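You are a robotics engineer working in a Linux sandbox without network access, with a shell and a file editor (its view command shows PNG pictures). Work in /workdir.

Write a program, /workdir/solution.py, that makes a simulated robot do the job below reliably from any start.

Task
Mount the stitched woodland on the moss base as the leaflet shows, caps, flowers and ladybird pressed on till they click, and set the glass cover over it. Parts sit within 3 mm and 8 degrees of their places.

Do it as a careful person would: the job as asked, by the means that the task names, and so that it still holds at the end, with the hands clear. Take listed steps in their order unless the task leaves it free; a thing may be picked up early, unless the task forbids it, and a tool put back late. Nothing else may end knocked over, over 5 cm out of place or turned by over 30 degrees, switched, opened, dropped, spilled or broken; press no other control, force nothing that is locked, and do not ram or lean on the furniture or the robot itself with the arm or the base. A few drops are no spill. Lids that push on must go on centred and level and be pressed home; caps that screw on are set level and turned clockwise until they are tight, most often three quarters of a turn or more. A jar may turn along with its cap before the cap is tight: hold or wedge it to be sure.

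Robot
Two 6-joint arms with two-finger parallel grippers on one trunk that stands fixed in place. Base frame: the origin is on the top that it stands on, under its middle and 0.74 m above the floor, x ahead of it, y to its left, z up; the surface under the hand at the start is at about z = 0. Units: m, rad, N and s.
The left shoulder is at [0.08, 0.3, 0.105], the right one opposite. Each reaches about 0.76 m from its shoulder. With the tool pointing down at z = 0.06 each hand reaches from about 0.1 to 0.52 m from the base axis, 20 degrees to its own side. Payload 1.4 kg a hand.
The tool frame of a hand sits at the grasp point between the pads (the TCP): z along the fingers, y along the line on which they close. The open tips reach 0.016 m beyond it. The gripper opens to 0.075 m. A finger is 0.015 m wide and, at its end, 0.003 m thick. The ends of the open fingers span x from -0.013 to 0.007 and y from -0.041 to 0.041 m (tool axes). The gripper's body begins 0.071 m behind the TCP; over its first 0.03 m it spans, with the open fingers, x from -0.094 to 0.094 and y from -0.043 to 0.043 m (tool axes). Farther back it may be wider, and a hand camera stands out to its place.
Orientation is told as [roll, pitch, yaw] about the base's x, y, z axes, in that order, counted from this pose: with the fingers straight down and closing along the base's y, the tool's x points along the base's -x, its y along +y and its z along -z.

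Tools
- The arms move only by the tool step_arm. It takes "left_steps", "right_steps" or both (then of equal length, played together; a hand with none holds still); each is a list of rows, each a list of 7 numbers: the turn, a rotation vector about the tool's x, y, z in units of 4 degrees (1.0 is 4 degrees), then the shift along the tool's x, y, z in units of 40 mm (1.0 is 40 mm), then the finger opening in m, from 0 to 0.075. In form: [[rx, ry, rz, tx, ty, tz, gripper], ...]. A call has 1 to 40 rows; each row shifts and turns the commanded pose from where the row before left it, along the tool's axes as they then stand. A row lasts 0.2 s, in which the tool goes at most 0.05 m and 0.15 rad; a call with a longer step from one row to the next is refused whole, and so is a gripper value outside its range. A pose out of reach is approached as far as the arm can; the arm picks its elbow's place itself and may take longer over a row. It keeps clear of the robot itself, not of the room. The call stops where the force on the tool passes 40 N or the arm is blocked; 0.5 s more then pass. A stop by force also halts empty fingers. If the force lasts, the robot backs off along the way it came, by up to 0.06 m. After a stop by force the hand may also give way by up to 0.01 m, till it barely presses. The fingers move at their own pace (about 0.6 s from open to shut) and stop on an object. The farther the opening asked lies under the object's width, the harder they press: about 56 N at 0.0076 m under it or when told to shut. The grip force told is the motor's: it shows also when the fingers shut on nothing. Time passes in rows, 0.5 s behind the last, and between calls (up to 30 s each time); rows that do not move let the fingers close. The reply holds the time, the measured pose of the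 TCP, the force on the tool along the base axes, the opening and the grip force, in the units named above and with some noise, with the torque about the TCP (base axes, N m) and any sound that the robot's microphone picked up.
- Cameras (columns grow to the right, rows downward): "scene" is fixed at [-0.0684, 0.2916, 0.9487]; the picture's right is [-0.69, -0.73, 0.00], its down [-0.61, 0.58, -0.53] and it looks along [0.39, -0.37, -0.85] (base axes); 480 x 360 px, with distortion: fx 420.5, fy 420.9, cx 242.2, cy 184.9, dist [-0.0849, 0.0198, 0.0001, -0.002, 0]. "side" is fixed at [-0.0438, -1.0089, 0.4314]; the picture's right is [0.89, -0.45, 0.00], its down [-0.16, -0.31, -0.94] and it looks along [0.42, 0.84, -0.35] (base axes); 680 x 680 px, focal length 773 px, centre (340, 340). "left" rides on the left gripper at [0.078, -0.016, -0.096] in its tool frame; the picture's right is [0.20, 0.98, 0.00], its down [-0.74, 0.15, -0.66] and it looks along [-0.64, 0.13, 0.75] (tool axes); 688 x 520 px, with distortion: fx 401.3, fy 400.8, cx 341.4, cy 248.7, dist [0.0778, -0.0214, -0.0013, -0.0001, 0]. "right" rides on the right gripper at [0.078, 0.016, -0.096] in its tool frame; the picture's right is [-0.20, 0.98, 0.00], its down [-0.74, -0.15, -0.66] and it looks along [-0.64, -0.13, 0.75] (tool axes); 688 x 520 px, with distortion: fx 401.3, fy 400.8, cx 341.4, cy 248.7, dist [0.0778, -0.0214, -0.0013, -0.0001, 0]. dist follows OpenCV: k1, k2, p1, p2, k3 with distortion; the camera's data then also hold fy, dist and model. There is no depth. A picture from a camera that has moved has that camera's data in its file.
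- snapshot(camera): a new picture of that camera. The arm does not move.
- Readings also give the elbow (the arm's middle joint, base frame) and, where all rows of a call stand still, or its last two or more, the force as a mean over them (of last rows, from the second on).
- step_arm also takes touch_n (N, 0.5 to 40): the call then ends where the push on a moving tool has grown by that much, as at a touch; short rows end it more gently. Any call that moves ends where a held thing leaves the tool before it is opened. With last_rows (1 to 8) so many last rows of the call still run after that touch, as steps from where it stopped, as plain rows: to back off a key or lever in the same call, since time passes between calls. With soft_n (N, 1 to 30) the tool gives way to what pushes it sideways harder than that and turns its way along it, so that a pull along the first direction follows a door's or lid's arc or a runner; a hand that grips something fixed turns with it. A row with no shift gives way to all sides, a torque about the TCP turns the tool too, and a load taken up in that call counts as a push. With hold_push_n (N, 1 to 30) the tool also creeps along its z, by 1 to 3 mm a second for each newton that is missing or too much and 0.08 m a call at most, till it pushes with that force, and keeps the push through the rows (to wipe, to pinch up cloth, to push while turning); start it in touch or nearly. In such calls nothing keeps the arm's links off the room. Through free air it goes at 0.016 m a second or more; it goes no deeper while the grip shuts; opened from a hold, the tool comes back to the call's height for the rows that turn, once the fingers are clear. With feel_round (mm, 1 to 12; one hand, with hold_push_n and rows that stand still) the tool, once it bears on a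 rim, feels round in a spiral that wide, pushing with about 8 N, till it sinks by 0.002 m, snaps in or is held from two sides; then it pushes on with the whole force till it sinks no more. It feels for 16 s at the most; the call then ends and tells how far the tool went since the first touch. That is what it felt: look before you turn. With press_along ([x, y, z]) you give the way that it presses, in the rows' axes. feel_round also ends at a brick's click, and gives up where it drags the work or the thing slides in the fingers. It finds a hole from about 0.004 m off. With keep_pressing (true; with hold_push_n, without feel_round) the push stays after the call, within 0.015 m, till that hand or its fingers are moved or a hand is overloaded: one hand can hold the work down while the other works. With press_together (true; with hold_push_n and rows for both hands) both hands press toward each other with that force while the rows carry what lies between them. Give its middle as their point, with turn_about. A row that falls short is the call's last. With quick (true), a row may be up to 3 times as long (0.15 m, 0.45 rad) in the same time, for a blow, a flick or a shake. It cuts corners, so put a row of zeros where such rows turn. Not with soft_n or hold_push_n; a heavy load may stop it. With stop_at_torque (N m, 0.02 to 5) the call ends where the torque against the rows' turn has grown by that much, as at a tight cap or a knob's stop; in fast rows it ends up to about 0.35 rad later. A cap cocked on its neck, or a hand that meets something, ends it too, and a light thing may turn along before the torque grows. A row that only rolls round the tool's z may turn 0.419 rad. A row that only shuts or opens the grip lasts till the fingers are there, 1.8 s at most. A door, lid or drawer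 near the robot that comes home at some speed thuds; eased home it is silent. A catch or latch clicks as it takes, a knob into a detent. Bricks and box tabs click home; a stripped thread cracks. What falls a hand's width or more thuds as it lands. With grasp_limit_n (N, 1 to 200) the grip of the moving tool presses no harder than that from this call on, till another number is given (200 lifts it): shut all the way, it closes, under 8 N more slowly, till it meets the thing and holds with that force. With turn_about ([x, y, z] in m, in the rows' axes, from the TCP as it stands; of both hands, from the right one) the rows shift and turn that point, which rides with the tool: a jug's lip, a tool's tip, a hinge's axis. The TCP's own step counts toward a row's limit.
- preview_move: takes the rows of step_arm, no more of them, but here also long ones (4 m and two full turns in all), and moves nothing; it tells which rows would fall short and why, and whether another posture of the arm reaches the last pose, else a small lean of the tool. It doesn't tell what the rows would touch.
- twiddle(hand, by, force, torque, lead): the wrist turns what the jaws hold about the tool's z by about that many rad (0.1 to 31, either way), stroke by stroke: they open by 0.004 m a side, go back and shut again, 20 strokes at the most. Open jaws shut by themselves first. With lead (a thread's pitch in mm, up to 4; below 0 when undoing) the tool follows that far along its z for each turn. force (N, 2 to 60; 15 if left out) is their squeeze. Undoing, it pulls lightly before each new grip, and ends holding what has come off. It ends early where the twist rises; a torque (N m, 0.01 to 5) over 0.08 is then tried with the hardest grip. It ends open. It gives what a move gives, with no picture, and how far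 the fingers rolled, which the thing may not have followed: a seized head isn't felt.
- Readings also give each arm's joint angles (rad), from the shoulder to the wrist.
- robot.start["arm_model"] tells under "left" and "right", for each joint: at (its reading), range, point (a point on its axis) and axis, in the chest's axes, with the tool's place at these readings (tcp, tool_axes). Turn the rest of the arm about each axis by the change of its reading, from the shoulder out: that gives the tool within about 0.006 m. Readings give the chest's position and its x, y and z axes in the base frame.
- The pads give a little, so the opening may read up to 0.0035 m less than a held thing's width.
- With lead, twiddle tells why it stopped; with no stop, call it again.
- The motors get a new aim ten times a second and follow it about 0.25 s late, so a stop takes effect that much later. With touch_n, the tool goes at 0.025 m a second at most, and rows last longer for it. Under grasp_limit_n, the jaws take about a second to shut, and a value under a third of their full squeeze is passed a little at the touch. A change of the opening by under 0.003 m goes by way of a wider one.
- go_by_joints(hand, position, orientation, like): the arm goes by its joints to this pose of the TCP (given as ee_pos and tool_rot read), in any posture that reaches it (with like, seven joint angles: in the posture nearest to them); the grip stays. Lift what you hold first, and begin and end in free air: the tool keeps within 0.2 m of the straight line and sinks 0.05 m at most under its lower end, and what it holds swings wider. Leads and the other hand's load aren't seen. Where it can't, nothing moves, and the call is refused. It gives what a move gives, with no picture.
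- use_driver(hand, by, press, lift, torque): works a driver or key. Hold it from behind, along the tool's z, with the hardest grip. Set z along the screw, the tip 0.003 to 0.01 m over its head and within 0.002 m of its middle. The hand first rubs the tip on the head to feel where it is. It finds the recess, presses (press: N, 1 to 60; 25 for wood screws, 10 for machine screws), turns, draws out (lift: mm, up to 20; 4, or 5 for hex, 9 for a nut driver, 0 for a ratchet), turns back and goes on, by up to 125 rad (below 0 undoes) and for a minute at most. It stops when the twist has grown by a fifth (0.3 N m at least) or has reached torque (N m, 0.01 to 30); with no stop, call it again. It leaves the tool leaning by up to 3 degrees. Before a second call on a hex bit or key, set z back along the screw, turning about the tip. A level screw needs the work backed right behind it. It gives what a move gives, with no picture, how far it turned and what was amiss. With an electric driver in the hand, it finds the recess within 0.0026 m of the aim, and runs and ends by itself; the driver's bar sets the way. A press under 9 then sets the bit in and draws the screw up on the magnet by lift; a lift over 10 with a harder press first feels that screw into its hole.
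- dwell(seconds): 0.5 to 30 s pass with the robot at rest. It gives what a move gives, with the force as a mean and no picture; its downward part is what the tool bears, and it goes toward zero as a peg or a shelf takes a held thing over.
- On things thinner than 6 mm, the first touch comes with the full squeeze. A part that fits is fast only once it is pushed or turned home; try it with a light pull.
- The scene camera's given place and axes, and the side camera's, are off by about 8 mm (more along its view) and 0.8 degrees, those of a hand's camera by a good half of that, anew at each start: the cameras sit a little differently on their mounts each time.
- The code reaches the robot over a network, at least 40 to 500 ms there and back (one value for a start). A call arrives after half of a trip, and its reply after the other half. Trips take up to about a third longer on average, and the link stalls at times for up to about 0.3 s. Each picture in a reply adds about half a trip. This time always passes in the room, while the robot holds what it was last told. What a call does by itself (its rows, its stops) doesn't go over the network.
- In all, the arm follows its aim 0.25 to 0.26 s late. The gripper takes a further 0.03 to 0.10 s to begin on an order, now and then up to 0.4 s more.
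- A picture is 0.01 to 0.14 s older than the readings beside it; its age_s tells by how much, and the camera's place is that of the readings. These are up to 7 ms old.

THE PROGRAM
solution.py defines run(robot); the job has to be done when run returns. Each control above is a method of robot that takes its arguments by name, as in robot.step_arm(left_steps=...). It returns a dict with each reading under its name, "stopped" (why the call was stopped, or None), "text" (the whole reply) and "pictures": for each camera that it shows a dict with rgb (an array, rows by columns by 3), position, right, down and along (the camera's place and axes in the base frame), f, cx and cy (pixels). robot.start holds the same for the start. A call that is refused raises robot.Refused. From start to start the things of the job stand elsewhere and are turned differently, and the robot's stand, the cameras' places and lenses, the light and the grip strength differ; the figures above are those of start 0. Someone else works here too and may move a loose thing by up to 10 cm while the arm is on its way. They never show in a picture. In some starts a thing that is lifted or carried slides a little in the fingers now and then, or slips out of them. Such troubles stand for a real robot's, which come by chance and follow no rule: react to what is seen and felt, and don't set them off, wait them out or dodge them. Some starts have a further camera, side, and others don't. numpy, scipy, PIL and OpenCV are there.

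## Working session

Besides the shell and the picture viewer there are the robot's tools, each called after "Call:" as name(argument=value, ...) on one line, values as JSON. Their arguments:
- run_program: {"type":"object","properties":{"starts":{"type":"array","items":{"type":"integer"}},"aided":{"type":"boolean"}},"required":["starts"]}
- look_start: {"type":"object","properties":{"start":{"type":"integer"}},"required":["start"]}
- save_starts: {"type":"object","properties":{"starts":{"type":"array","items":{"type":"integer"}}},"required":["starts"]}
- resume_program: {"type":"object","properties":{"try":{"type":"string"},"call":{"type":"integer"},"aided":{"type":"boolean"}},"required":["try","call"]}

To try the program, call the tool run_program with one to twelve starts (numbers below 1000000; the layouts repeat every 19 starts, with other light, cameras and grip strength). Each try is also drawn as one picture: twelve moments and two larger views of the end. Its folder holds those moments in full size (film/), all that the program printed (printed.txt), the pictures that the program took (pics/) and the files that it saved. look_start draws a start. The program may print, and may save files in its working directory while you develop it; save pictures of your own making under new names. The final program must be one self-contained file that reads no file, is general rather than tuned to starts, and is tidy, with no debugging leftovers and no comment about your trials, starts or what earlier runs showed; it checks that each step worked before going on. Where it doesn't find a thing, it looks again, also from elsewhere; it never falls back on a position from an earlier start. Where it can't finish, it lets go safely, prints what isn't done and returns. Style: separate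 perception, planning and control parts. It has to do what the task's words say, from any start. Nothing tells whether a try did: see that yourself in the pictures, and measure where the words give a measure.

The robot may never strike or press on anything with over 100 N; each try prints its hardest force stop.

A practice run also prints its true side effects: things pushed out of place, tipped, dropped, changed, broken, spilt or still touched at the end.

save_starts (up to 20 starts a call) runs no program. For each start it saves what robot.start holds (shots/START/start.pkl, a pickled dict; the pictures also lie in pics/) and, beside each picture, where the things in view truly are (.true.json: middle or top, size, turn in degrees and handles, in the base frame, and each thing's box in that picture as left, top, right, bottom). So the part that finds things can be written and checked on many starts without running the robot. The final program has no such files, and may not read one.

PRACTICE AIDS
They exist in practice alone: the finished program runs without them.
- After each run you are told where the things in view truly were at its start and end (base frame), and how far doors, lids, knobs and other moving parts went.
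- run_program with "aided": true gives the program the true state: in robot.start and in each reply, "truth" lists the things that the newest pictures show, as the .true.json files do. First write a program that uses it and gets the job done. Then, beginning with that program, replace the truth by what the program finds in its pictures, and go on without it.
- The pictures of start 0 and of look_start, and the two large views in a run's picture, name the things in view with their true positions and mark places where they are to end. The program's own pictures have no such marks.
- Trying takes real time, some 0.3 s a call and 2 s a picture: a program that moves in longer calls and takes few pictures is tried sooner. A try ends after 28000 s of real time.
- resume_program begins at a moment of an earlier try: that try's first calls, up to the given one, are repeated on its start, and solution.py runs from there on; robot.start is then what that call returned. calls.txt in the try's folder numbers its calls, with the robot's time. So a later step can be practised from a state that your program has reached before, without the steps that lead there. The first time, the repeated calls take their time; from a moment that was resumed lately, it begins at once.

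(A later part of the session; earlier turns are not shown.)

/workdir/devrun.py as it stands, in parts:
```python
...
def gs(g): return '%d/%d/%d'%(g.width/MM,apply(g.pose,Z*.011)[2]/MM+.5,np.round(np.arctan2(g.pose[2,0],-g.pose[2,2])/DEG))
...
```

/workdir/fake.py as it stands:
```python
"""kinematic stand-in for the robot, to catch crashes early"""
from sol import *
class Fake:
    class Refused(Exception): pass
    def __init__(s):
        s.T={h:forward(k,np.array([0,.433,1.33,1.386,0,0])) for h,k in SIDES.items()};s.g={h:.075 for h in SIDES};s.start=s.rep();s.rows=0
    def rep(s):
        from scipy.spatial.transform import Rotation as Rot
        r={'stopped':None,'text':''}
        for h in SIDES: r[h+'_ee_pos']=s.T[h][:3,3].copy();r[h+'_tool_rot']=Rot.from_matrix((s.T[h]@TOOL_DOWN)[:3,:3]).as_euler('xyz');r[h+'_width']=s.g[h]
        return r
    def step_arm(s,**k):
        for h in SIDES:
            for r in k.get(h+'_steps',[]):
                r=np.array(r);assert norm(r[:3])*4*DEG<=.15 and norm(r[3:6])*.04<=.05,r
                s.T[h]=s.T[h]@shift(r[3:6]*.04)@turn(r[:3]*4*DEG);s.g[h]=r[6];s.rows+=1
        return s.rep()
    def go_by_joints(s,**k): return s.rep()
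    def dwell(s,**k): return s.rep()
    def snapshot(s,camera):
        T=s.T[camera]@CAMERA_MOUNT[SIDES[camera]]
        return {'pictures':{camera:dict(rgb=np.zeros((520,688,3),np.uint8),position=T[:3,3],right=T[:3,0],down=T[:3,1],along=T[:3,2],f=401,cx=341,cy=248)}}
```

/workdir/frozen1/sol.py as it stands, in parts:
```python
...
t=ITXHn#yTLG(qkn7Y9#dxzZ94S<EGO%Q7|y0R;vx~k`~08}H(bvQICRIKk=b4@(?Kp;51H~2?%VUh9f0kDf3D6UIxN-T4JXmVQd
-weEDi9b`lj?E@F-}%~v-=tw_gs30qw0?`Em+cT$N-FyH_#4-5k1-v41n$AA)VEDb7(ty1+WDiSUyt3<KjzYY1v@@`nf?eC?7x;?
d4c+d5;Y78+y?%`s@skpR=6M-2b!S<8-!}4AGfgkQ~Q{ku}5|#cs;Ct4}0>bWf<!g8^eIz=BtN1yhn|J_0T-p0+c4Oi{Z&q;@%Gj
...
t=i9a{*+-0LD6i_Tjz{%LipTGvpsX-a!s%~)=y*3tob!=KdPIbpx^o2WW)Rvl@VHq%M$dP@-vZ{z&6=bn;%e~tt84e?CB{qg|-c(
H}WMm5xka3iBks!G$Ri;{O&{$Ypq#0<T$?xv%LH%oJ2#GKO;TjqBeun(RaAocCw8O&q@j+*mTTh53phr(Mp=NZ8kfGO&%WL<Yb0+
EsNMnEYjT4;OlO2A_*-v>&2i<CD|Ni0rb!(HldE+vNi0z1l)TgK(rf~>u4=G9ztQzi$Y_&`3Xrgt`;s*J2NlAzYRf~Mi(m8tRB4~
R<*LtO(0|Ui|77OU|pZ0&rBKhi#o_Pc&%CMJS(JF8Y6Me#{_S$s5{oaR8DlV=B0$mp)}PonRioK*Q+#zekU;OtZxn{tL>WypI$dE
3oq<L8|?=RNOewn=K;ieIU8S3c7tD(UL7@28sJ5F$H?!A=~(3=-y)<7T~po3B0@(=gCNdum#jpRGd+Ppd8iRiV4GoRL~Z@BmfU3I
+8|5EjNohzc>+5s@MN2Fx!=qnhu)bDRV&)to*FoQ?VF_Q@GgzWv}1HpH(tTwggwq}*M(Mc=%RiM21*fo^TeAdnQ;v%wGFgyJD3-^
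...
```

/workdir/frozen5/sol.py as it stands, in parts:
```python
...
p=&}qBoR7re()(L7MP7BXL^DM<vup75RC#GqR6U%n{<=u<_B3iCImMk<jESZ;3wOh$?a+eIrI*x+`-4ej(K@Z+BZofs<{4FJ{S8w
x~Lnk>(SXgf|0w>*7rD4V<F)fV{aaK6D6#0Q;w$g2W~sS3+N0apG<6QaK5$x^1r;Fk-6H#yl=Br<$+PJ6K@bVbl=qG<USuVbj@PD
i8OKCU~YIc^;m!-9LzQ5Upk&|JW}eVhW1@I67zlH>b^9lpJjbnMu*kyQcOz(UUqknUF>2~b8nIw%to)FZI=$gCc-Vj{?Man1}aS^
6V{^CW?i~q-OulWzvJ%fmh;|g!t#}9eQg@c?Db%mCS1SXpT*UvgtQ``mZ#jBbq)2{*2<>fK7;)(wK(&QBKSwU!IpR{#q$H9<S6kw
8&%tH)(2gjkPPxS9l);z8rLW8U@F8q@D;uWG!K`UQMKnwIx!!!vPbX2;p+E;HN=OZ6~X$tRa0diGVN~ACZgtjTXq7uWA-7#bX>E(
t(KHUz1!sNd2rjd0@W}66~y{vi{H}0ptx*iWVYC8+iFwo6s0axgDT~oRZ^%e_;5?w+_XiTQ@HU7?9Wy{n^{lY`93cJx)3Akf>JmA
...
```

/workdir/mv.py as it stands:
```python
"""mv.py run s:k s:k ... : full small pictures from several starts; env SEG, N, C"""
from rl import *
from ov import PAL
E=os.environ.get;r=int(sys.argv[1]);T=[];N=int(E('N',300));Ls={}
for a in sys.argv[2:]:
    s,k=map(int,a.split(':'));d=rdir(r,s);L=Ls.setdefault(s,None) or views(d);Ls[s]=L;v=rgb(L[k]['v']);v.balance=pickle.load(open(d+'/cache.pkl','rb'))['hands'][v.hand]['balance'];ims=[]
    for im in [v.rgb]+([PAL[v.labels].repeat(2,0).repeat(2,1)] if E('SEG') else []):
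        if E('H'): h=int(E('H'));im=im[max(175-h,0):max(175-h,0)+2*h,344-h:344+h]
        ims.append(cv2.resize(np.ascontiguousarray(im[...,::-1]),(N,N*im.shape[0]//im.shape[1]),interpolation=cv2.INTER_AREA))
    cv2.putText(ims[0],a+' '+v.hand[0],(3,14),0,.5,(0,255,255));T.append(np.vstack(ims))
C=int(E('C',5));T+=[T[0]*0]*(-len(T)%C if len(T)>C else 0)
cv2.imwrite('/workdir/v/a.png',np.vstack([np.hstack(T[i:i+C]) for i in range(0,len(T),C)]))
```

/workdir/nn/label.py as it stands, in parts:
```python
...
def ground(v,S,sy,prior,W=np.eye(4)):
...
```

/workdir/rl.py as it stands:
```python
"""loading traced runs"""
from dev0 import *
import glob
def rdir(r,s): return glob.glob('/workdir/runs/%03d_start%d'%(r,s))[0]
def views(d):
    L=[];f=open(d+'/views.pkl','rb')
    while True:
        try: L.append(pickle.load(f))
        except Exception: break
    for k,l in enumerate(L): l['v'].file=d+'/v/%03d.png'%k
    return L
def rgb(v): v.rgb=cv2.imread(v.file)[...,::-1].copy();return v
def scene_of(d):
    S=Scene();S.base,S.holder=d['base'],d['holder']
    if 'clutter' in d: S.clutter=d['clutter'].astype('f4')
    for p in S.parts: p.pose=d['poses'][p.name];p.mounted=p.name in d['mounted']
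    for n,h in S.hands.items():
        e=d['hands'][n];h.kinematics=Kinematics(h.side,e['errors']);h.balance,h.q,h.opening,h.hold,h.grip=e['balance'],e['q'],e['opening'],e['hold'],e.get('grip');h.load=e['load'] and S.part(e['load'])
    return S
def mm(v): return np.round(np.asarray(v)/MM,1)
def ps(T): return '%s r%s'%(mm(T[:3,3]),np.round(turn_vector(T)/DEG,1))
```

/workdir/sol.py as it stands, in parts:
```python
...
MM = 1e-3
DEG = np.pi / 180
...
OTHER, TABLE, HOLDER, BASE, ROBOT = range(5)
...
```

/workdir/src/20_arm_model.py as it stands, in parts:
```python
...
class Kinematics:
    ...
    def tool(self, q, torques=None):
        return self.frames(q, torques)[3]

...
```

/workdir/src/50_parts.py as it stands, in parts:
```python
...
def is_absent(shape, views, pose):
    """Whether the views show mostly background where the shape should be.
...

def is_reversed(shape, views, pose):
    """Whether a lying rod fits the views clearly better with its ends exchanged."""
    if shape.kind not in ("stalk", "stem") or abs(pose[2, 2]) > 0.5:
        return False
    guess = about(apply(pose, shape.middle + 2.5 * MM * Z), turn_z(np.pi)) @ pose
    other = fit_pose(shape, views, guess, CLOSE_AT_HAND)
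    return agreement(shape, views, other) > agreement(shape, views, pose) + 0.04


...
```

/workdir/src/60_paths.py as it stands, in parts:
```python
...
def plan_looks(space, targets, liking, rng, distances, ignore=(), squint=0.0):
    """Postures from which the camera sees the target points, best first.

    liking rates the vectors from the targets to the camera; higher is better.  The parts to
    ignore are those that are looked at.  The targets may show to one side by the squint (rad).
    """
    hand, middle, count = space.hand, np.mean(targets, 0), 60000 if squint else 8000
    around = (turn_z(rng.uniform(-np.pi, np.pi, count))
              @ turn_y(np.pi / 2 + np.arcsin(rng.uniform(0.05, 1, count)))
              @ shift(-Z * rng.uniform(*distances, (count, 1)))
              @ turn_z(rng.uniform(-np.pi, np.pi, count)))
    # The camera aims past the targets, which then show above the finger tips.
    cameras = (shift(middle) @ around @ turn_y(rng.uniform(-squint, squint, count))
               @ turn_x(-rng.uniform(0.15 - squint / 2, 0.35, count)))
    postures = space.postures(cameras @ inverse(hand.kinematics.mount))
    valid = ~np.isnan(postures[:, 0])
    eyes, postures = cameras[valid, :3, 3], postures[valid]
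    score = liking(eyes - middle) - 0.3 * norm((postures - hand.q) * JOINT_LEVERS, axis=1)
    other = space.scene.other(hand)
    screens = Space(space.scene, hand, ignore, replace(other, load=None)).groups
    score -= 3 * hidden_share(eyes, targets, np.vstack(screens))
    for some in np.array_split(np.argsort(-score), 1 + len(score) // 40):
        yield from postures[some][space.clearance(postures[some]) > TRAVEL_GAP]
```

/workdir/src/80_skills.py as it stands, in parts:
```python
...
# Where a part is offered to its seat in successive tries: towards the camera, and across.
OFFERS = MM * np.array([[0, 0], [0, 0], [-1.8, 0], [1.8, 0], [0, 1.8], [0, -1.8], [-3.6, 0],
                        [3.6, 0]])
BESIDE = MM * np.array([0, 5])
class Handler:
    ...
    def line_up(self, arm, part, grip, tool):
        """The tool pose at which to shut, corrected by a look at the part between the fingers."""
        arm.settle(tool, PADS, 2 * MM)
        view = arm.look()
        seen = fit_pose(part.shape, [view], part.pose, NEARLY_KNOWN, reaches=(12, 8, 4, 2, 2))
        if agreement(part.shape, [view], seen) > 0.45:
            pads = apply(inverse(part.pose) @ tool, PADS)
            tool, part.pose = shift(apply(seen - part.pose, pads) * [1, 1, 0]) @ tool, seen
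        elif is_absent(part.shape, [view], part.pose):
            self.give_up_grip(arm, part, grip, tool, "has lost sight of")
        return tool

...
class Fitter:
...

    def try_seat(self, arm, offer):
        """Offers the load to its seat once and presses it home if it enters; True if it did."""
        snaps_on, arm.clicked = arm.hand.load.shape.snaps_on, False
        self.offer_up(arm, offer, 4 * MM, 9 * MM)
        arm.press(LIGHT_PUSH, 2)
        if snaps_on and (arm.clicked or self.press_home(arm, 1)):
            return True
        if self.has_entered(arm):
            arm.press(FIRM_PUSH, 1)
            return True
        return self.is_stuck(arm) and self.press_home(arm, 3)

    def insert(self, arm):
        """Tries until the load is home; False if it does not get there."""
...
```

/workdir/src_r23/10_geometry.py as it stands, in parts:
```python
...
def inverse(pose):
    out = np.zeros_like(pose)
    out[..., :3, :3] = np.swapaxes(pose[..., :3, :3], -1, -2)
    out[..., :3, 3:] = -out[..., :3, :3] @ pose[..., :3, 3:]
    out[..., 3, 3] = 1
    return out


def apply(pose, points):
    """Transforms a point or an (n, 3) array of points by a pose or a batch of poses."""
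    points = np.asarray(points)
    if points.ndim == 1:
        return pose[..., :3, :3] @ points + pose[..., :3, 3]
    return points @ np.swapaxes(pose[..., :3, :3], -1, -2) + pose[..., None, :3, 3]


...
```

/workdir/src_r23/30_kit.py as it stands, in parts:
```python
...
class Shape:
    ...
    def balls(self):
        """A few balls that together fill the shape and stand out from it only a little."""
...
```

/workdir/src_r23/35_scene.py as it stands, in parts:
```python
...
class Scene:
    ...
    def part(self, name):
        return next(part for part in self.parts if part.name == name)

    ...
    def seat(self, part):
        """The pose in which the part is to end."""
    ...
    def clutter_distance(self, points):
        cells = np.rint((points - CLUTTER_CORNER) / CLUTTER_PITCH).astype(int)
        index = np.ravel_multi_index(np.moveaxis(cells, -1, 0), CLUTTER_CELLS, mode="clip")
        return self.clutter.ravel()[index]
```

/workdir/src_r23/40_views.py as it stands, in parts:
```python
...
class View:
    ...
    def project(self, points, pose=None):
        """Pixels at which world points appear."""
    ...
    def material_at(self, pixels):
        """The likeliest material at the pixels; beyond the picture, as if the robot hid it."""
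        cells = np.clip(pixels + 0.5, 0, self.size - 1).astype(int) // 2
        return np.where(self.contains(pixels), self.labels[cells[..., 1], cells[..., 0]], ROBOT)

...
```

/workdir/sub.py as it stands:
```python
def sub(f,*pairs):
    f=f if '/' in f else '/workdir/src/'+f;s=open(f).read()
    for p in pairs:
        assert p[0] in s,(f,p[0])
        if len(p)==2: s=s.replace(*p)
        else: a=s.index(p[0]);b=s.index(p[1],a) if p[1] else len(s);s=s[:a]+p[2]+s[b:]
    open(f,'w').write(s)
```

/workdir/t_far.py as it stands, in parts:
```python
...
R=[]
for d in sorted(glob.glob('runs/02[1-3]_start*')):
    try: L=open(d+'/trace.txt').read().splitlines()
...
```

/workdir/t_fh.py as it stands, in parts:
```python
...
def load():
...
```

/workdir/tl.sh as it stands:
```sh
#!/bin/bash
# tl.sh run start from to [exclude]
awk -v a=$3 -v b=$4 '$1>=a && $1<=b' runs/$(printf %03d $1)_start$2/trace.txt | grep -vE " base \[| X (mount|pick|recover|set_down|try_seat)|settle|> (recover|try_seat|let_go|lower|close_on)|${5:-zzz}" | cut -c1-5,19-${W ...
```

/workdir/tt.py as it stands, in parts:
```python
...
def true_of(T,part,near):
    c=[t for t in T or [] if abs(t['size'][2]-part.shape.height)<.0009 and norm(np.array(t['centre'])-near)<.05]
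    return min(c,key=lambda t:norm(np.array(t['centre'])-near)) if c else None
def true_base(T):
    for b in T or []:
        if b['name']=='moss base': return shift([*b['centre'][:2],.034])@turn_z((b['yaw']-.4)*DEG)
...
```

```bash
cd /workdir; cat tt.py; cat > t_fb.py <<'E'
"""bias of held ferns at their seats"""
from rl import *
from tt import true_of,true_base
from devrun import gs
for d in sorted(glob.glob('runs/02[1-3]_start*')):
    L=views(d);G={}
    for k,l in enumerate(L[:-1]):
        h=l['state']['hands'][l['v'].hand]
        if 'try_seat' in l['tag'] and h['load'] and 'fern' in h['load'] and L[k+1]['state']['hands'][l['v'].hand]['load']==h['load']:
            S=scene_of(L[k+1]['state']);H=S.hands[l['v'].hand];p=H.load;tool=H.kinematics.tool(l['v'].q);pose=tool@H.hold;p.pose=pose
            B=true_base(l['truth']);t=true_of(l['truth'],p,p.middle)
            if B is None or not t: continue
            se=S.seat(p);T=apply(inverse(se)@S.base@inverse(B),np.array(t['centre']));b=apply(inverse(se),p.middle);e=apply(inverse(se),l['v'].eye)
            G.setdefault((p.name,H.name,gs(H.grip)),[]).append(np.r_[(T-b)/MM,e/MM,(inverse(se)@pose)[0,2]/DEG,t['tilt']])
    for k,v in G.items():
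        v=np.array(v);print(d[6:].replace('_start',' '),k[0][:5],k[1][0],k[2],'n',len(v),'err',v[:4,:3].mean(0).round(1),'eye',v[:4,3:6].mean(0).round(),'tilt',v[:4,6:].mean(0).round(1))
E
timeout 500 python3 t_fb.py | sort -k3,4 -s | sed 's/  */ /g;s/\[ /[/g'
```

```text
"""trace lines between two views, with the truth of the load relative to its seat"""
from rl import *
def true_of(T,part,near):
    c=[t for t in T or [] if abs(t['size'][2]-part.shape.height)<.0009 and norm(np.array(t['centre'])-near)<.05]
    return min(c,key=lambda t:norm(np.array(t['centre'])-near)) if c else None
def true_base(T):
    for b in T or []:
        if b['name']=='moss base': return shift([*b['centre'][:2],.034])@turn_z((b['yaw']-.4)*DEG)
if __name__=='__main__':
  r,s,a,b=map(int,sys.argv[1:5]);d=rdir(r,s);L=views(d);on=False;K={p.name:p for p in make_kit()};t=None
  for line in open(d+'/trace.txt'):
    m=re.search(r'look \w+ #(\d+)',line)
    if m:
        k=int(m.group(1));on=a<=k<b;l=L[k];st=l['state'];ld=st['hands'][l['v'].hand]['load']
        if on and ld:
            p=K[ld];t=true_of(l['truth'],p,l['v'].eye+.14*l['v'].rays([[340,150]])[0]);B=true_base(l['truth'])
        continue
    if on and 'anchored' not in line and 'travel' not in line:
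        x=''
        if 'measure offset' in line and t and B is not None:
            S=scene_of(st);x=' TRUE mid %s tilt %d'%(mm(apply(inverse(S.seat(S.part(p.name)))@S.base@inverse(B),np.array(t['centre']))-p.shape.middle).round(),t['tilt'])
        print(line[:5]+line[18:150].strip()+x)
21 40 short l 5/61/-20 n 2 err [0.4 0.1 0.3] eye [-100. -12. 151.] tilt [1.5 3. ]
21 45 short l 5/36/-20 n 2 err [0.8 0.9 0.9] eye [-104. -18. 128.] tilt [-0.5 2.5]
22 49 short l 5/48/-10 n 2 err [0.3 0.3 -0.5] eye [-93. -11. 148.] tilt [-0.1 1. ]
22 50 short l 5/61/-10 n 1 err [0.9 0.2 0. ] eye [99. 7. 173.] tilt [-1. 1.]
23 68 short l 5/48/-10 n 1 err [-0. -0.1 0.2] eye [-94. -9. 166.] tilt [1. 3.]
23 69 short l 5/61/-10 n 2 err [0.6 0.2 0.3] eye [91. 12. 171.] tilt [-1. 1.5]
22 41 short r 5/61/-20 n 2 err [0.5 1. 0.1] eye [113. -14. 151.] tilt [0.6 1.5]
22 42 short r 5/61/-20 n 2 err [1.5 0.8 0.4] eye [105. -15. 145.] tilt [0.3 1.5]
22 43 short r 5/61/-20 n 3 err [4.6 -0.6 5.8] eye [91. -13. 146.] tilt [0.6 2.7]
22 44 short r 5/48/10 n 2 err [3.2 0.4 -0.1] eye [-54. 17. 179.] tilt [0.1 2. ]
22 46 short r 5/36/10 n 2 err [1.6 1.3 0.7] eye [-62. 19. 178.] tilt [0.4 1.5]
22 47 short r 5/48/10 n 8 err [4.2 0.8 0.2] eye [-47. 17. 182.] tilt [0.4 2. ]
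22 48 short r 5/36/10 n 2 err [1.4 0.3 0.9] eye [-49. 18. 174.] tilt [1.2 3.5]
22 51 short r 5/49/-50 n 34 err [5.1 -0.6 2.6] eye [134. -15. 72.] tilt [-1.6 1.2]
22 52 short r 5/36/10 n 6 err [1.5 0.2 0.7] eye [-56. 16. 170.] tilt [0.4 3.2]
22 54 short r 5/36/0 n 2 err [0.8 0.9 0.3] eye [-71. 19. 165.] tilt [0.6 2.5]
23 65 short r 5/61/-30 n 22 err [4.3 -1.5 -0.7] eye [127. -12. 130.] tilt [2.1 1. ]
23 65 short r 5/36/10 n 2 err [1.6 0.4 0.5] eye [-53. 23. 171.] tilt [0.4 2. ]
23 66 short r 5/48/10 n 22 err [-10.1 2.5 -9.3] eye [48. 2. 178.] tilt [3. 46.]
23 66 short r 5/61/-10 n 2 err [-0.5 0.8 0.4] eye [76. -9. 181.] tilt [-2.3 7. ]
23 67 short r 5/48/0 n 2 err [3.9 0.1 -0.1] eye [-69. 17. 185.] tilt [-0.5 4. ]
23 70 short r 5/49/-50 n 34 err [1.9 0.2 1.2] eye [131. -17. 75.] tilt [1. 1.2]
23 71 short r 5/36/10 n 5 err [-0.2 1.3 0.1] eye [-57. 20. 173.] tilt [-0.3 2.8]
23 72 short r 5/48/-20 n 2 err [0.2 0.7 0.8] eye [121. -14. 133.] tilt [-2.9 5.5]
23 73 short r 5/36/20 n 2 err [1.2 0.6 1.8] eye [-26. 17. 170.] tilt [-0.6 1. ]
23 74 short r 5/48/-10 n 2 err [0.5 0. 0. ] eye [-90. 12. 149.] tilt [0.1 1.5]
23 75 short r 5/37/-50 n 29 err [3.2 -0.7 1.1] eye [129. -11. 62.] tilt [0.2 1.5]
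23 76 short r 5/48/0 n 2 err [2.4 0.2 0.2] eye [-69. 13. 182.] tilt [-0.3 6. ]
22 42 tall l 5/79/-20 n 6 err [-0.2 1.5 0.6] eye [-120. -3. 162.] tilt [0.3 1.5]
22 46 tall l 5/48/-20 n 2 err [-2.9 1.1 1.4] eye [-131. -11. 124.] tilt [-1. 6.5]
22 50 tall l 5/36/-10 n 2 err [-0.8 0.1 0.7] eye [108. 11. 141.] tilt [-1.1 2.5]
22 51 tall l 5/36/0 n 2 err [-2.1 -0.4 0.1] eye [72. 13. 161.] tilt [1.1 2.5]
23 65 tall l 5/48/-20 n 2 err [0.7 0.8 0.8] eye [-118. -9. 135.] tilt [-0. 2.]
23 69 tall l 5/48/-10 n 1 err [-0.7 0.9 0.6] eye [87. 12. 156.] tilt [1. 1.]
23 70 tall l 5/36/0 n 1 err [-0.6 0.8 0.5] eye [75. 21. 157.] tilt [-0. 3.]
23 72 tall l 5/36/0 n 2 err [1.1 2.4 0.1] eye [79. 18. 162.] tilt [-0.7 3. ]
23 75 tall l 5/36/0 n 2 err [-1.6 0.3 0.4] eye [70. 8. 173.] tilt [-1.8 4. ]
23 76 tall l 5/48/-30 n 1 err [1.9 1. 0.5] eye [-107. -7. 121.] tilt [-0.8 4. ]
21 40 tall r 5/36/-20 n 2 err [-0.8 -0.4 0.7] eye [105. -20. 127.] tilt [1.5 2. ]
21 45 tall r 5/79/-20 n 2 err [-1.8 0.8 0.6] eye [88. -11. 174.] tilt [-0.8 5.5]
22 41 tall r 5/48/-30 n 2 err [-0.9 0.1 1.4] eye [119. -19. 122.] tilt [0.4 4. ]
22 43 tall r 5/48/-20 n 2 err [-0.4 0.3 0.7] eye [96. -19. 129.] tilt [0.3 2. ]
22 44 tall r 5/48/-10 n 1 err [-2.4 0.5 0.5] eye [91. -17. 159.] tilt [0.2 4. ]
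22 47 tall r 5/48/-10 n 3 err [-3.6 0.6 0.4] eye [79. -16. 157.] tilt [1.3 3.7]
22 48 tall r 5/48/-10 n 2 err [1. -0.2 0.3] eye [91. -19. 148.] tilt [-0.5 0.5]
22 52 tall r 5/48/-20 n 2 err [-1. 0.1 0.4] eye [100. -20. 138.] tilt [1. 1.5]
22 54 tall r 5/48/-10 n 2 err [-2.8 0.7 1.2] eye [88. -10. 162.] tilt [3.1 3. ]
23 66 tall r 5/48/-10 n 2 err [-3.8 1.4 0.1] eye [76. -13. 164.] tilt [0.5 6. ]
23 67 tall r 5/48/-10 n 2 err [-0.4 0.5 0.1] eye [91. -15. 171.] tilt [0.6 2. ]
23 71 tall r 5/48/-20 n 2 err [-1. 0.1 0.5] eye [110. -15. 138.] tilt [0.5 1.5]
23 73 tall r 5/79/-20 n 5 err [-4. 0.7 1.4] eye [87. -9. 170.] tilt [2.3 6. ]
23 74 tall r 5/79/-10 n 2 err [1.7 0.2 0.2] eye [-80. 11. 186.] tilt [-0.9 3. ]
```

```bash
cd /workdir; python3 - <<'E'
import re,glob,collections
C=collections.defaultdict(collections.Counter)
for d in sorted(glob.glob('runs/02[1-3]_start*')):
    n=0;nm=None
    for l in open(d+'/trace.txt'):
        m=re.search(r"> mount \('\w+', '([\w ]+)'",l)
        if m: nm=m.group(1).split()[-1];n=0
        if '> try_seat' in l: n+=1
        if nm and '> check_seated' in l: C[nm][n]+=1;nm=None
        if nm and 'X mount' in l: C[nm]['x%d'%n]+=1;nm=None
for k,c in C.items(): print(k,sorted(c.items(),key=lambda x:str(x[0])))
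E
W=170 ./tl.sh 23 66 462 480 "travel|look|glance|dip|relax"
```

```text
acorn [(1, 49), (2, 1), (3, 1), (4, 1)]
snail [(1, 26), ('x0', 1), ('x8', 2)]
stalk [(1, 77), (2, 1)]
fern [(1, 42), (2, 1), (3, 3), (4, 1), (6, 1), (7, 2), ('x0', 2), ('x8', 2)]
stem [(1, 50)]
cap [(1, 67), (2, 2), ('x1', 4), ('x5', 1), ('x9', 1)]
flower [(1, 47), ('x1', 1), ('x3', 1), ('x9', 10)]
ladybird [(1, 22), (2, 1)]
 462 glide miss [-0.5 -0.9 0.4] F[2.8 -2.4 2.6] w27.7 
 464 measure_load 0.25/0.25 hold [3.7 0.4 1.1] r[-0.1 0.5 0.2] T tilt 107
 464 plan short fern cost 1.1 right 5/49/10 
 464 > mount ('right', 'short fern')
 466 > touch_down 
 467 measure_load 0.55/0.55 hold [3.6 -0.1 1.2] r[1. -0.3 0.8] off [-0.1 -1.6 27.6] T [0.8 -0.9 19.5] tilt 2
 468 glide miss [-4.4 0.8 1.9] F[-0.5 -0.5 3.8] w4.3 off [-0.5 1. 19.9]
 469 measure_load 0.47/0.47 hold [3.1 -1.7 11.2] r[8.8 -43.6 5.9] off [31.8 -8. 24.1] T [1.5 2.2 11.5] tilt 1
 469 X touch_down Trouble the short fern has turned against its seat
 469 PRINT Setback: the short fern has turned against its seat.
 470 plan short fern cost 2.2 right 5/53/54 
 470 > mount ('right', 'short fern')
 471 > touch_down 
 472 measure_load 0.66/0.66 hold [2.2 -1.6 11.2] r[9.4 -43.8 6.1] off [-1.4 0.1 26. ] T [-4.7 3.5 29.5] tilt 43
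 473 glide miss [-0.7 0.6 -0.2] F[0.8 0.9 1.8] w4.3 off [-0.4 5.4 18.7]
 474 measure_load 0.70/0.70 hold [0.5 -1.7 11.3] r[8.6 -45.4 5.7] off [1.7 6. 17.3] T [-3.1 7.7 22.5] tilt 44
 479 correct_by_touch hold [7. -0.3 3.2] r[8.6 -45.4 5.7] off [2.2 0.6 10.1]
```

```bash
cd /workdir; grep -E "outer acorn|look" runs/023_start75/trace.txt | awk '/plan outer/{f=1} f' | grep -v "seated\|> recover\| X \|> seek\|> pick" | head -36 | cut -c1-5,19-120 | sed 's/  */ /g;s/\[ /[/g' | paste -sd' ' | fold -w 3000
```

```text
 120 plan outer acorn cost 4.7 left 19/20/10 pick   124 look left #48  124 confirm outer acorn 0.89 [1.4 -1. -0.6] r[0.1 -0. -0.6]  129 look left #49  130 PRINT Setback: the left hand has lost sight of the outer acorn.  132 look left #50  134 look left #51  136 look left #52  138 look left #53  140 look left #54  142 look left #55  144 look left #56  146 look left #57  148 look left #58  150 look left #59  152 look left #60  154 look left #61  156 look left #62  158 look left #63  158 = [('outer acorn', None)]  158 PRINT Setback: the outer acorn has not been found.  160 look left #64  162 look left #65  164 look left #66  166 look left #67  168 look left #68  170 look left #69  172 look left #70  174 look left #71  176 look left #72  178 look left #73  180 look left #74  182 look left #75  184 look right #76  186 look right #77  188 look right #78
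```

```bash
cd /workdir; grep -E -B3 "PRINT Setback.*acorn" runs/023_start75/trace.txt | grep -E "look|PRINT" | cut -c1-5,19-100 | sed 's/  */ /g'; W=130 ./tl.sh 23 75 124 130 "travel|look"; SEG=1 N=320 C=6 python3 mv.py 23 75:48 75:49 75:50 75:51 75:53 75:58
```

```text
 129 look left #49
 130 PRINT Setback: the left hand has lost sight of the outer acorn.
 158 look left #63
 158 PRINT Setback: the outer acorn has not been found.
 219 look left #93
 219 PRINT Setback: the outer acorn is not where it was.
 266 look left #106
 267 PRINT Setback: the left hand has lost sight of the outer acorn.
 282 PRINT Setback: the left hand did not get hold of the outer acorn.
 124 confirm outer acorn 0.89 [1.4 -1. -0.6] r[0.1 -0. -0.6]
 125 glide miss [-1.2 0.1 7.1] F[0.9 2.2 6.8] w32.6 
 130 glide miss [0. 0.2 -0.1] F[-0.9 -0.2 -2.7] w32.6 
 130 PRINT Setback: the left hand has lost sight of the outer acorn.
 130 > seek ['outer acorn']
```

View /workdir/v/a.png

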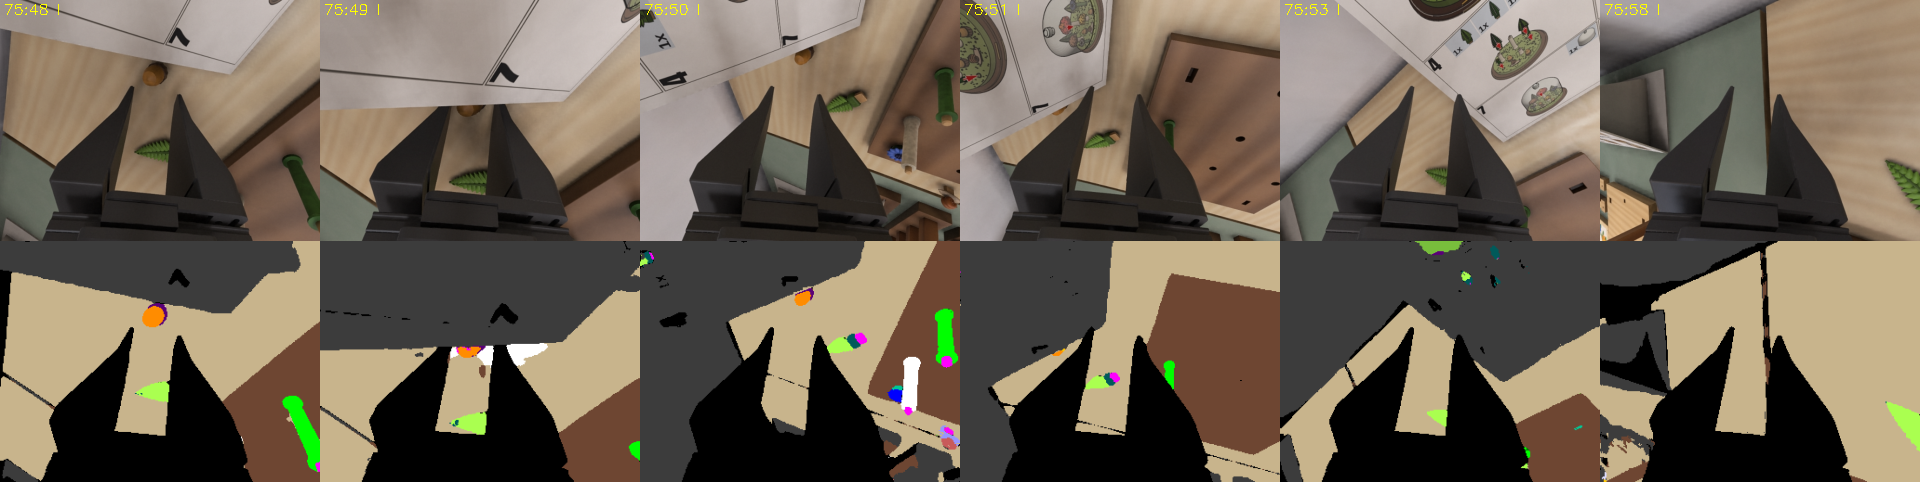

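```bash
cd /workdir; cat > tmp/e.py <<'E'
import sys;sys.path.insert(0,'/workdir')
from sub import sub
sub('50_parts.py',
('def is_reversed(','''def is_screened(shape, view, pose):
    """Whether something that is not of the kit hides the place of a shape that rests on the ground."""
    return np.mean(view.material_at(view.project(apply(pose, shape.balls[:, :3]))) == OTHER) > 0.3


def is_reversed('''))
sub('80_skills.py',
('        elif is_absent(part.shape, [view], part.pose):','''        elif is_absent(part.shape, [view], part.pose) \\
                and not is_screened(part.shape, view, part.pose):'''),
('''[1.8, 0], [0, 1.8], [0, -1.8], [-3.6, 0],
                        [3.6, 0]])''','''[1.8, 0], [-3.6, 0], [3.6, 0], [0, 1.8],
                        [0, -1.8]])'''))
sub('60_paths.py',
('''np.vstack(screens))
''','''np.vstack(screens))
    score -= space.scene.clutter_distance(np.linspace(middle, eyes, 15)[1:]).min(0) < 0
'''))
E
python3 tmp/e.py; python3 build.py; cat > t_x.py <<'E'
from rl import *
d=rdir(23,75);L=views(d);c=pickle.load(open(d+'/cache.pkl','rb'))
S=scene_of(dict(L[48]['state'],clutter=c['clutter']));p=S.part('outer acorn');m=p.middle
for k in [48,49,50,51,52,53,54,55,56,57,58,93,106]:
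    v=rgb(L[k]['v']);print(k,'%.3f'%S.clutter_distance(np.linspace(m,v.eye,15)[1:]).min(),is_screened(p.shape,v,p.pose),is_absent(p.shape,[v],p.pose),end='; ')
E
python3 t_x.py; grep -n "def unknown_clutter" -A12 src/52_surroundings.py; grep -n "def material_at" -A8 src/40_views.py; (timeout 280 python3 dry.py 68 | tail -4 & timeout 280 python3 dry.py 72 | tail -4; wait); ls STOP
```

```text
48 0.009 False False; 49 0.005 True True; 50 0.005 False False; 51 -0.005 True True; 52 0.025 False False; 53 0.015 False False; 54 -0.005 True True; 55 0.025 False False; 56 0.005 False False; 57 -0.005 False False; 58 0.035 False False; 93 0.005 True True; 106 0.005 True True; 57:def unknown_clutter():
58-    """Heights that things at the back of the table are not expected to pass."""
59-    return np.interp(table_cells()[..., 0], [0.46, 0.6, FARTHEST - 0.01, FARTHEST],
60-                     [0, 0.19, 0.27, 0.45])
61-
62-
63-def map_clutter(views):
64-    """Heights up to which each cell of the table may be taken by things that are not of the kit.
65-
66-    A point is free if the cameras have seen the table or the kit through it.
67-    """
68-    cells = table_cells()
69-    heights = np.zeros(CLUTTER_CELLS[:2])
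80:    def material_at(self, pixels):
81-        """The likeliest material at the pixels; beyond the picture, as if the robot hid it."""
82-        cells = np.clip(pixels + 0.5, 0, self.size - 1).astype(int) // 2
83-        return np.where(self.contains(pixels), self.labels[cells[..., 1], cells[..., 0]], ROBOT)
84-
85-    def share(self, materials, pixels):
86-        """How much of the picture at each pixel is of the material given for it."""
87-        labels, shares = (maps.reshape(2, -1) for maps in self.segments)
88-        fine, cell = np.modf(np.clip((pixels - 0.5) / 2, 0, self.size / 2 - 1.001))
TypeError: unsupported operand type(s) for *: 'int' and 'NoneType'

cpu 27 views 56 rss 304
sim 280 s, 117 calls, 56 pics, cpu 27, wall est 8 min
== layout 72
CAP
cpu 35 views 72 rss 304
sim 371 s, 151 calls, 72 pics, cpu 35, wall est 11 min
STOP
```

```bash
cd /workdir; rm -f STOP; cat dry.py | head -30; grep -rn -B22 "TypeError" /tmp/dry*/trace.txt tmp/*/trace.txt 2>/dev/null | cut -c1-170 | tail -24
```

```text
"""logic dry run: kinematic robot with dead band, perception stubbed by truth"""
import sys,os
os.makedirs('/workdir/tmp/999_start0',exist_ok=True);os.chdir('/workdir/tmp/999_start0');sys.path.insert(0,'/workdir')
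for f in('trace.txt','views.pkl'):
    if os.path.exists(f): os.remove(f)
from devrun import *
from t_route import getscene
import fake
class Sim(fake.Fake):
    def __init__(s):
        s.q={h:np.array([0,.433,1.33,1.386,0,0]) for h in SIDES};s.t=0;s.pics=0;s.calls=0;super().__init__();s.C={h:T.copy() for h,T in s.T.items()}
    def step_arm(s,**k):
        s.calls+=1;s.t+=.8;job=ST['job']
        for h in SIDES:
            arm=job.arms.of[job.scene.hands[h]]
            for r in k.get(h+'_steps',[]):
                r=np.array(r);assert norm(r[:3])*4*DEG<=.15 and norm(r[3:6])*.04<=.05,r
                s.C[h]=s.C[h]@shift(r[3:6]*.04)@turn(r[:3]*4*DEG);s.t+=.2
                a=backward(SIDES[h],s.C[h]);q=s.q[h]
                if not(np.all(a>JOINT_LOW-.03) and np.all(a<JOINT_HIGH+.03)): print('LIMIT',a,ST['tag'])
                s.q[h]=np.clip(q,a-arm.lead(q,1),a-arm.lead(q,-1));s.T[h]=forward(SIDES[h],s.q[h])
                if r[6]>0: s.g[h]=r[6]
                elif arm.hand.load is None: s.g[h]=ST.pop('width',0)
        r=s.rep();r.update(text='',heard='snap',left_contact_force=0,right_contact_force=0);return r
    def go_by_joints(s,hand,position,orientation,like):
        r,p,y=orientation;s.C[hand]=shift(position)@turn_z(y)@turn_y(p)@turn_x(r)@TOOL_DOWN;return s.step_arm(**{hand+'_steps':[[0]*6+[ST['job'].arms.of[ST['job'].scene.hands[hand]].fingers]]})
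    def snapshot(s,camera): s.pics+=1;return super().snapshot(camera)
_co=Handler.close_on
def co(s,arm,part,grip,*a): ST['width']=grip.width-MM;return _co(s,arm,part,grip,*a)
Handler.close_on=co
--
tmp/999_start0/trace.txt-863-    ~~~~~~~~~~~~~~~~~~^^^^^^^^^^^^
tmp/999_start0/trace.txt-864-  File "/workdir/devrun.py", line 35, in f
tmp/999_start0/trace.txt-865-    r=old(*a,**k)
tmp/999_start0/trace.txt-866-  File "/workdir/sol.py", line 3026, in slide
tmp/999_start0/trace.txt-867-    self.watcher.seek_again(part)
tmp/999_start0/trace.txt-868-    ~~~~~~~~~~~~~~~~~~~~~~~^^^^^^
tmp/999_start0/trace.txt-869-  File "/workdir/sol.py", line 2743, in seek_again
tmp/999_start0/trace.txt-870-    self.seek([part], [], part.middle * [1, 1, 0])
tmp/999_start0/trace.txt-871-    ~~~~~~~~~^^^^^^^^^^^^^^^^^^^^^^^^^^^^^^^^^^^^^
tmp/999_start0/trace.txt-872-  File "/workdir/devrun.py", line 35, in f
tmp/999_start0/trace.txt-873-    r=old(*a,**k)
tmp/999_start0/trace.txt-874-  File "/workdir/sol.py", line 2731, in seek
tmp/999_start0/trace.txt-875-    views += [view.shed()] if view else []
tmp/999_start0/trace.txt-876-              ~~~~~~~~~^^
tmp/999_start0/trace.txt-877-  File "/workdir/sol.py", line 929, in shed
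tmp/999_start0/trace.txt-878-    self.segments, self.rgb = self.segments, None
tmp/999_start0/trace.txt-879-                              ^^^^^^^^^^^^^
tmp/999_start0/trace.txt-881-    val = self.func(instance)
tmp/999_start0/trace.txt-882-  File "/workdir/sol.py", line 925, in segments
tmp/999_start0/trace.txt-883-    return segment(np.minimum(self.rgb * self.balance, 255))
tmp/999_start0/trace.txt-884-                              ~~~~~~~~~^~~~~~~~~~~~~~
tmp/999_start0/trace.txt:885:TypeError: unsupported operand type(s) for *: 'int' and 'NoneType'
```

```bash
cd /workdir && ls && cat wrapper.py && python3 build.py && wc sol.py && ls runs | tail -5; ls STOP
```

```text
CC.pkl
FREE.pkl
PP.pkl
S.npy
__pycache__
build.py
cache
cal1.pkl
cal1.py
cal2.py
cal3.py
cal4.py
cal5.py
cal6.py
calm.py
cc.py
cl.py
close.py
dev0.py
devrun.py
dry.py
expA.py
fake.py
fr.py
frozen1
frozen2
frozen3
frozen4
frozen5
jumps.py
kin.py
lib0.py
mont.py
mv.py
nn
ov.py
pics
pk.py
pk2.py
plot.py
rl.py
runs
sb.py
shots
sol.py
solution.py
src
src_r16
src_r19
src_r22
src_r23
start0
sub.py
surv.py
sv.py
sv2.py
t1.py
t10.py
t11.py
t12.py
t13.py
t2.py
t3.py
t4.py
t5.py
t6.py
t7.py
t8.py
t9.py
t_aim.py
t_aim2.py
t_aim3.py
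t_aim4.py
t_aim5.py
t_aim6.py
t_aim7.py
t_aim8.py
t_b.py
t_bias.py
t_bias2.py
t_bm.py
t_cal.py
t_cf.py
t_cs.py
t_ctr.py
t_cv.py
t_drag.py
t_drag2.py
t_far.py
t_fb.py
t_fh.py
t_fh2.py
t_find.py
t_free.py
t_fz.py
t_g.py
t_g2.py
t_grips.py
t_h.py
t_hit.py
t_ho.py
t_hold.py
t_hz.py
t_in.py
t_inf.py
t_l0.py
t_l1.py
t_lb.py
t_map.py
t_meet.py
t_mm.py
t_moss.py
t_mv.py
t_mv2.py
t_own.py
t_pa.py
t_ph.py
t_pl.py
t_post.py
t_post2.py
t_push.py
t_q.py
t_rev.py
t_route.py
t_sb.py
t_seg.py
t_sib.py
t_sk.py
t_sk2.py
t_slide.py
t_st.py
t_sv.py
t_sv2.py
t_sv3.py
t_sw.py
t_td.py
t_terms.py
t_tip.py
t_top.py
t_w.py
t_x.py
t_z.py
tl.sh
tmp
topmap.py
trace.txt
traces.py
truth.py
ts.py
tt.py
tv.sh
v
vis0.py
vw.py
wrapper.py
import sys;sys.path.insert(0,'/workdir')
from devrun import *
def run(robot): wrap_run(robot,cached=True,cap=70)
  4841  20535 306684 sol.py
024_start68
025_start68
026_start68
027_start68
028_start68ls: cannot access 'STOP': No such file or directory
```

```bash
cd /workdir && cat src/90_job.py
```

```text
# =============================================================================================
# The job
# =============================================================================================

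LEAFLET_STEPS = (("acorn", "snail"), ("stalk",), ("fern", "stem"), ("cap", "flower"),
                 ("ladybird",), ("cover",))
TRIES_AT_A_TIME, MOST_FAILURES = 3, 12


class Job:
    def __init__(self, robot):
        self.scene, self.rng = Scene(), np.random.default_rng(0)
        self.arms = Arms(robot, self.scene, self.rng)
        self.watcher = Watcher(self.scene, self.arms)
        self.handler = Handler(self.scene, self.arms, self.watcher, self.rng)
        self.fitter = Fitter(self.scene, self.arms, self.watcher, self.handler)
        self.troubles = []           # those from which it has still to recover, the latest last

    def follow(self, part, route):
        """Does the next stage of the route."""
        arm = self.arms.of[route.hand]
        if route.pick:
            self.handler.pick(arm, part, route.grip, route.pick)
        elif route.takers:
            self.handler.hand_over(arm, route.takers)
        elif route.spot is not None:
            self.handler.set_down(arm, route.spot)
        elif part.shape.kind == "cover":
            self.fitter.set_cover(arm)
        else:
            self.fitter.mount(arm)

    def clear_way(self, part):
        """Puts aside a loose part that keeps the hands from this one, or else moves this one."""
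        loose = sorted((other for other in self.scene.resting()
                        if other is not part and not other.mounted),
                       key=lambda other: ball_gaps(placed(other.pose, other.shape.balls),
                                                   np.r_[part.middle, 0][None]).min())[:4]
        groups = [[other] for other in loose] + [loose[:2], loose]
        blockers = (other for group in groups
                    if RoutePlanner(self.scene, part, self.rng, group).plan().hand
                    for other in group)
        for other in itertools.chain(blockers, [part]):
            route = RoutePlanner(self.scene, other, self.rng).plan_aside(part.middle)
            if route.hand:
                self.follow(other, route)
                return self.follow(other, replace(route, pick=None))
        push = RoutePlanner(self.scene, part, self.rng).plan_push([STEER, NUDGE, DRAG])
        if push is None:
            raise Trouble(f"no hand can bring the {part.name} to its place")
        self.handler.slide(part, push)

    def groundwork(self, part):
        """The mounted parts that are worth another look before this one is picked up."""
        if part.shape.kind == "cover":
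            return [other for other in self.scene.parts if other is not part]
        return [self.scene.bearer(part)] if part.failures and self.scene.bearer(part) else []

    def advance(self, part):
        """Brings the part one stage nearer to its seat."""
        if part.pose is None:
            raise Lost(f"the {part.name} has not been found", part)
        if part in self.scene.resting() and not self.watcher.inspect(self.groundwork(part)):
            raise Trouble(f"something has come off that must be there before the {part.name}")
        planner = RoutePlanner(self.scene, part, self.rng)
        route = planner.plan()
        push = route.pick and planner.plan_easing(route)
        if push:
            self.handler.slide(part, push)
        elif route.hand:
            self.follow(part, route)
        elif part in self.scene.resting():
            self.clear_way(part)
        else:
            raise Slipped(f"the {part.name} cannot be mounted as it is held")

    def secure_load(self, arm, trouble):
        """Makes sure that the hand still holds its load, and frees it if it holds badly."""
        hand, part = arm.hand, arm.hand.load
        part.pose = hand.tool @ hand.hold
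        arm.send([arm.aim] * 4)
        if hand.opening < 1.5 * MM:
            hand.load = None
            raise Lost(f"the {part.name} has dropped out of the {arm.name} hand", part)
        if part is arm.partner.hand.load:
            self.handler.let_go(arm, hand.opening + 9 * MM)
            return
        if self.scene.has_seat(part) and norm(self.fitter.offset(hand)) < norm(part.shape.lift):
            self.fitter.withdraw_load(arm)
        if isinstance(trouble, Slipped) and hand.load:
            self.handler.put_away(arm)

    def recover(self, trouble):
        """Finds out how things stand after the trouble."""
        for arm in self.arms:
            if arm.hand.load:
                self.secure_load(arm, trouble)
        if isinstance(trouble, BaseMoved):
            self.arms.withdraw()
            self.watcher.seek_base()
        if isinstance(trouble, Lost) and trouble.part not in self.scene.loads():
            self.watcher.seek_again(trouble.part)

    def work_on(self, part):
        """Tries a few times to mount the part, and ends with empty hands if it can."""
        limit = min(part.failures + TRIES_AT_A_TIME, MOST_FAILURES)
        for _ in range(40):
            holders = [arm for arm in self.arms if arm.hand.load]
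            try:
                if self.troubles:
                    self.recover(self.troubles[-1])
                    self.troubles.pop()
                elif holders and (part.failures >= limit or holders[0].hand.load is not part):
                    self.handler.put_away(holders[0])
                elif not self.is_due(part) or part.failures >= limit:
                    return
                else:
                    self.advance(part)
            except Trouble as trouble:
                print(f"Setback: {trouble}.")
                part.mishaps += ([arm.hand.tool for arm in self.arms],)
                self.troubles = self.troubles + [trouble] if len(self.troubles) < 4 else []

    def is_due(self, part):
        """Whether the part is still to be mounted and all that must go before it is."""
        if part.shape.kind == "cover":
            return all(other.mounted != (other is part) for other in self.scene.parts)
        return not part.mounted and self.scene.has_seat(part)

    def assemble(self):
        """Goes through the leaflet's steps, coming back to parts that gave trouble."""
        parts = []
        for kinds in LEAFLET_STEPS:
            parts += [part for part in self.scene.parts if part.shape.kind in kinds]
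            for part in filter(self.is_due, parts * 4):
                self.work_on(part)

    def finish(self):
        """Puts down whatever is still held, and takes the hands away."""
        for arm in self.arms:
            if arm.hand.load:
                with suppress(Trouble):
                    self.handler.put_away(arm)
        self.arms.withdraw()


def run(robot):
    job = Job(robot)
    try:
        job.watcher.survey()
        job.assemble()
    except Trouble as trouble:
        print(f"Giving up: {trouble}.")
    job.finish()
    missing = [part.name for part in job.scene.parts if not part.mounted]
    print(f"Not done: {', '.join(missing)}." if missing else "The woodland is mounted and covered.")
```

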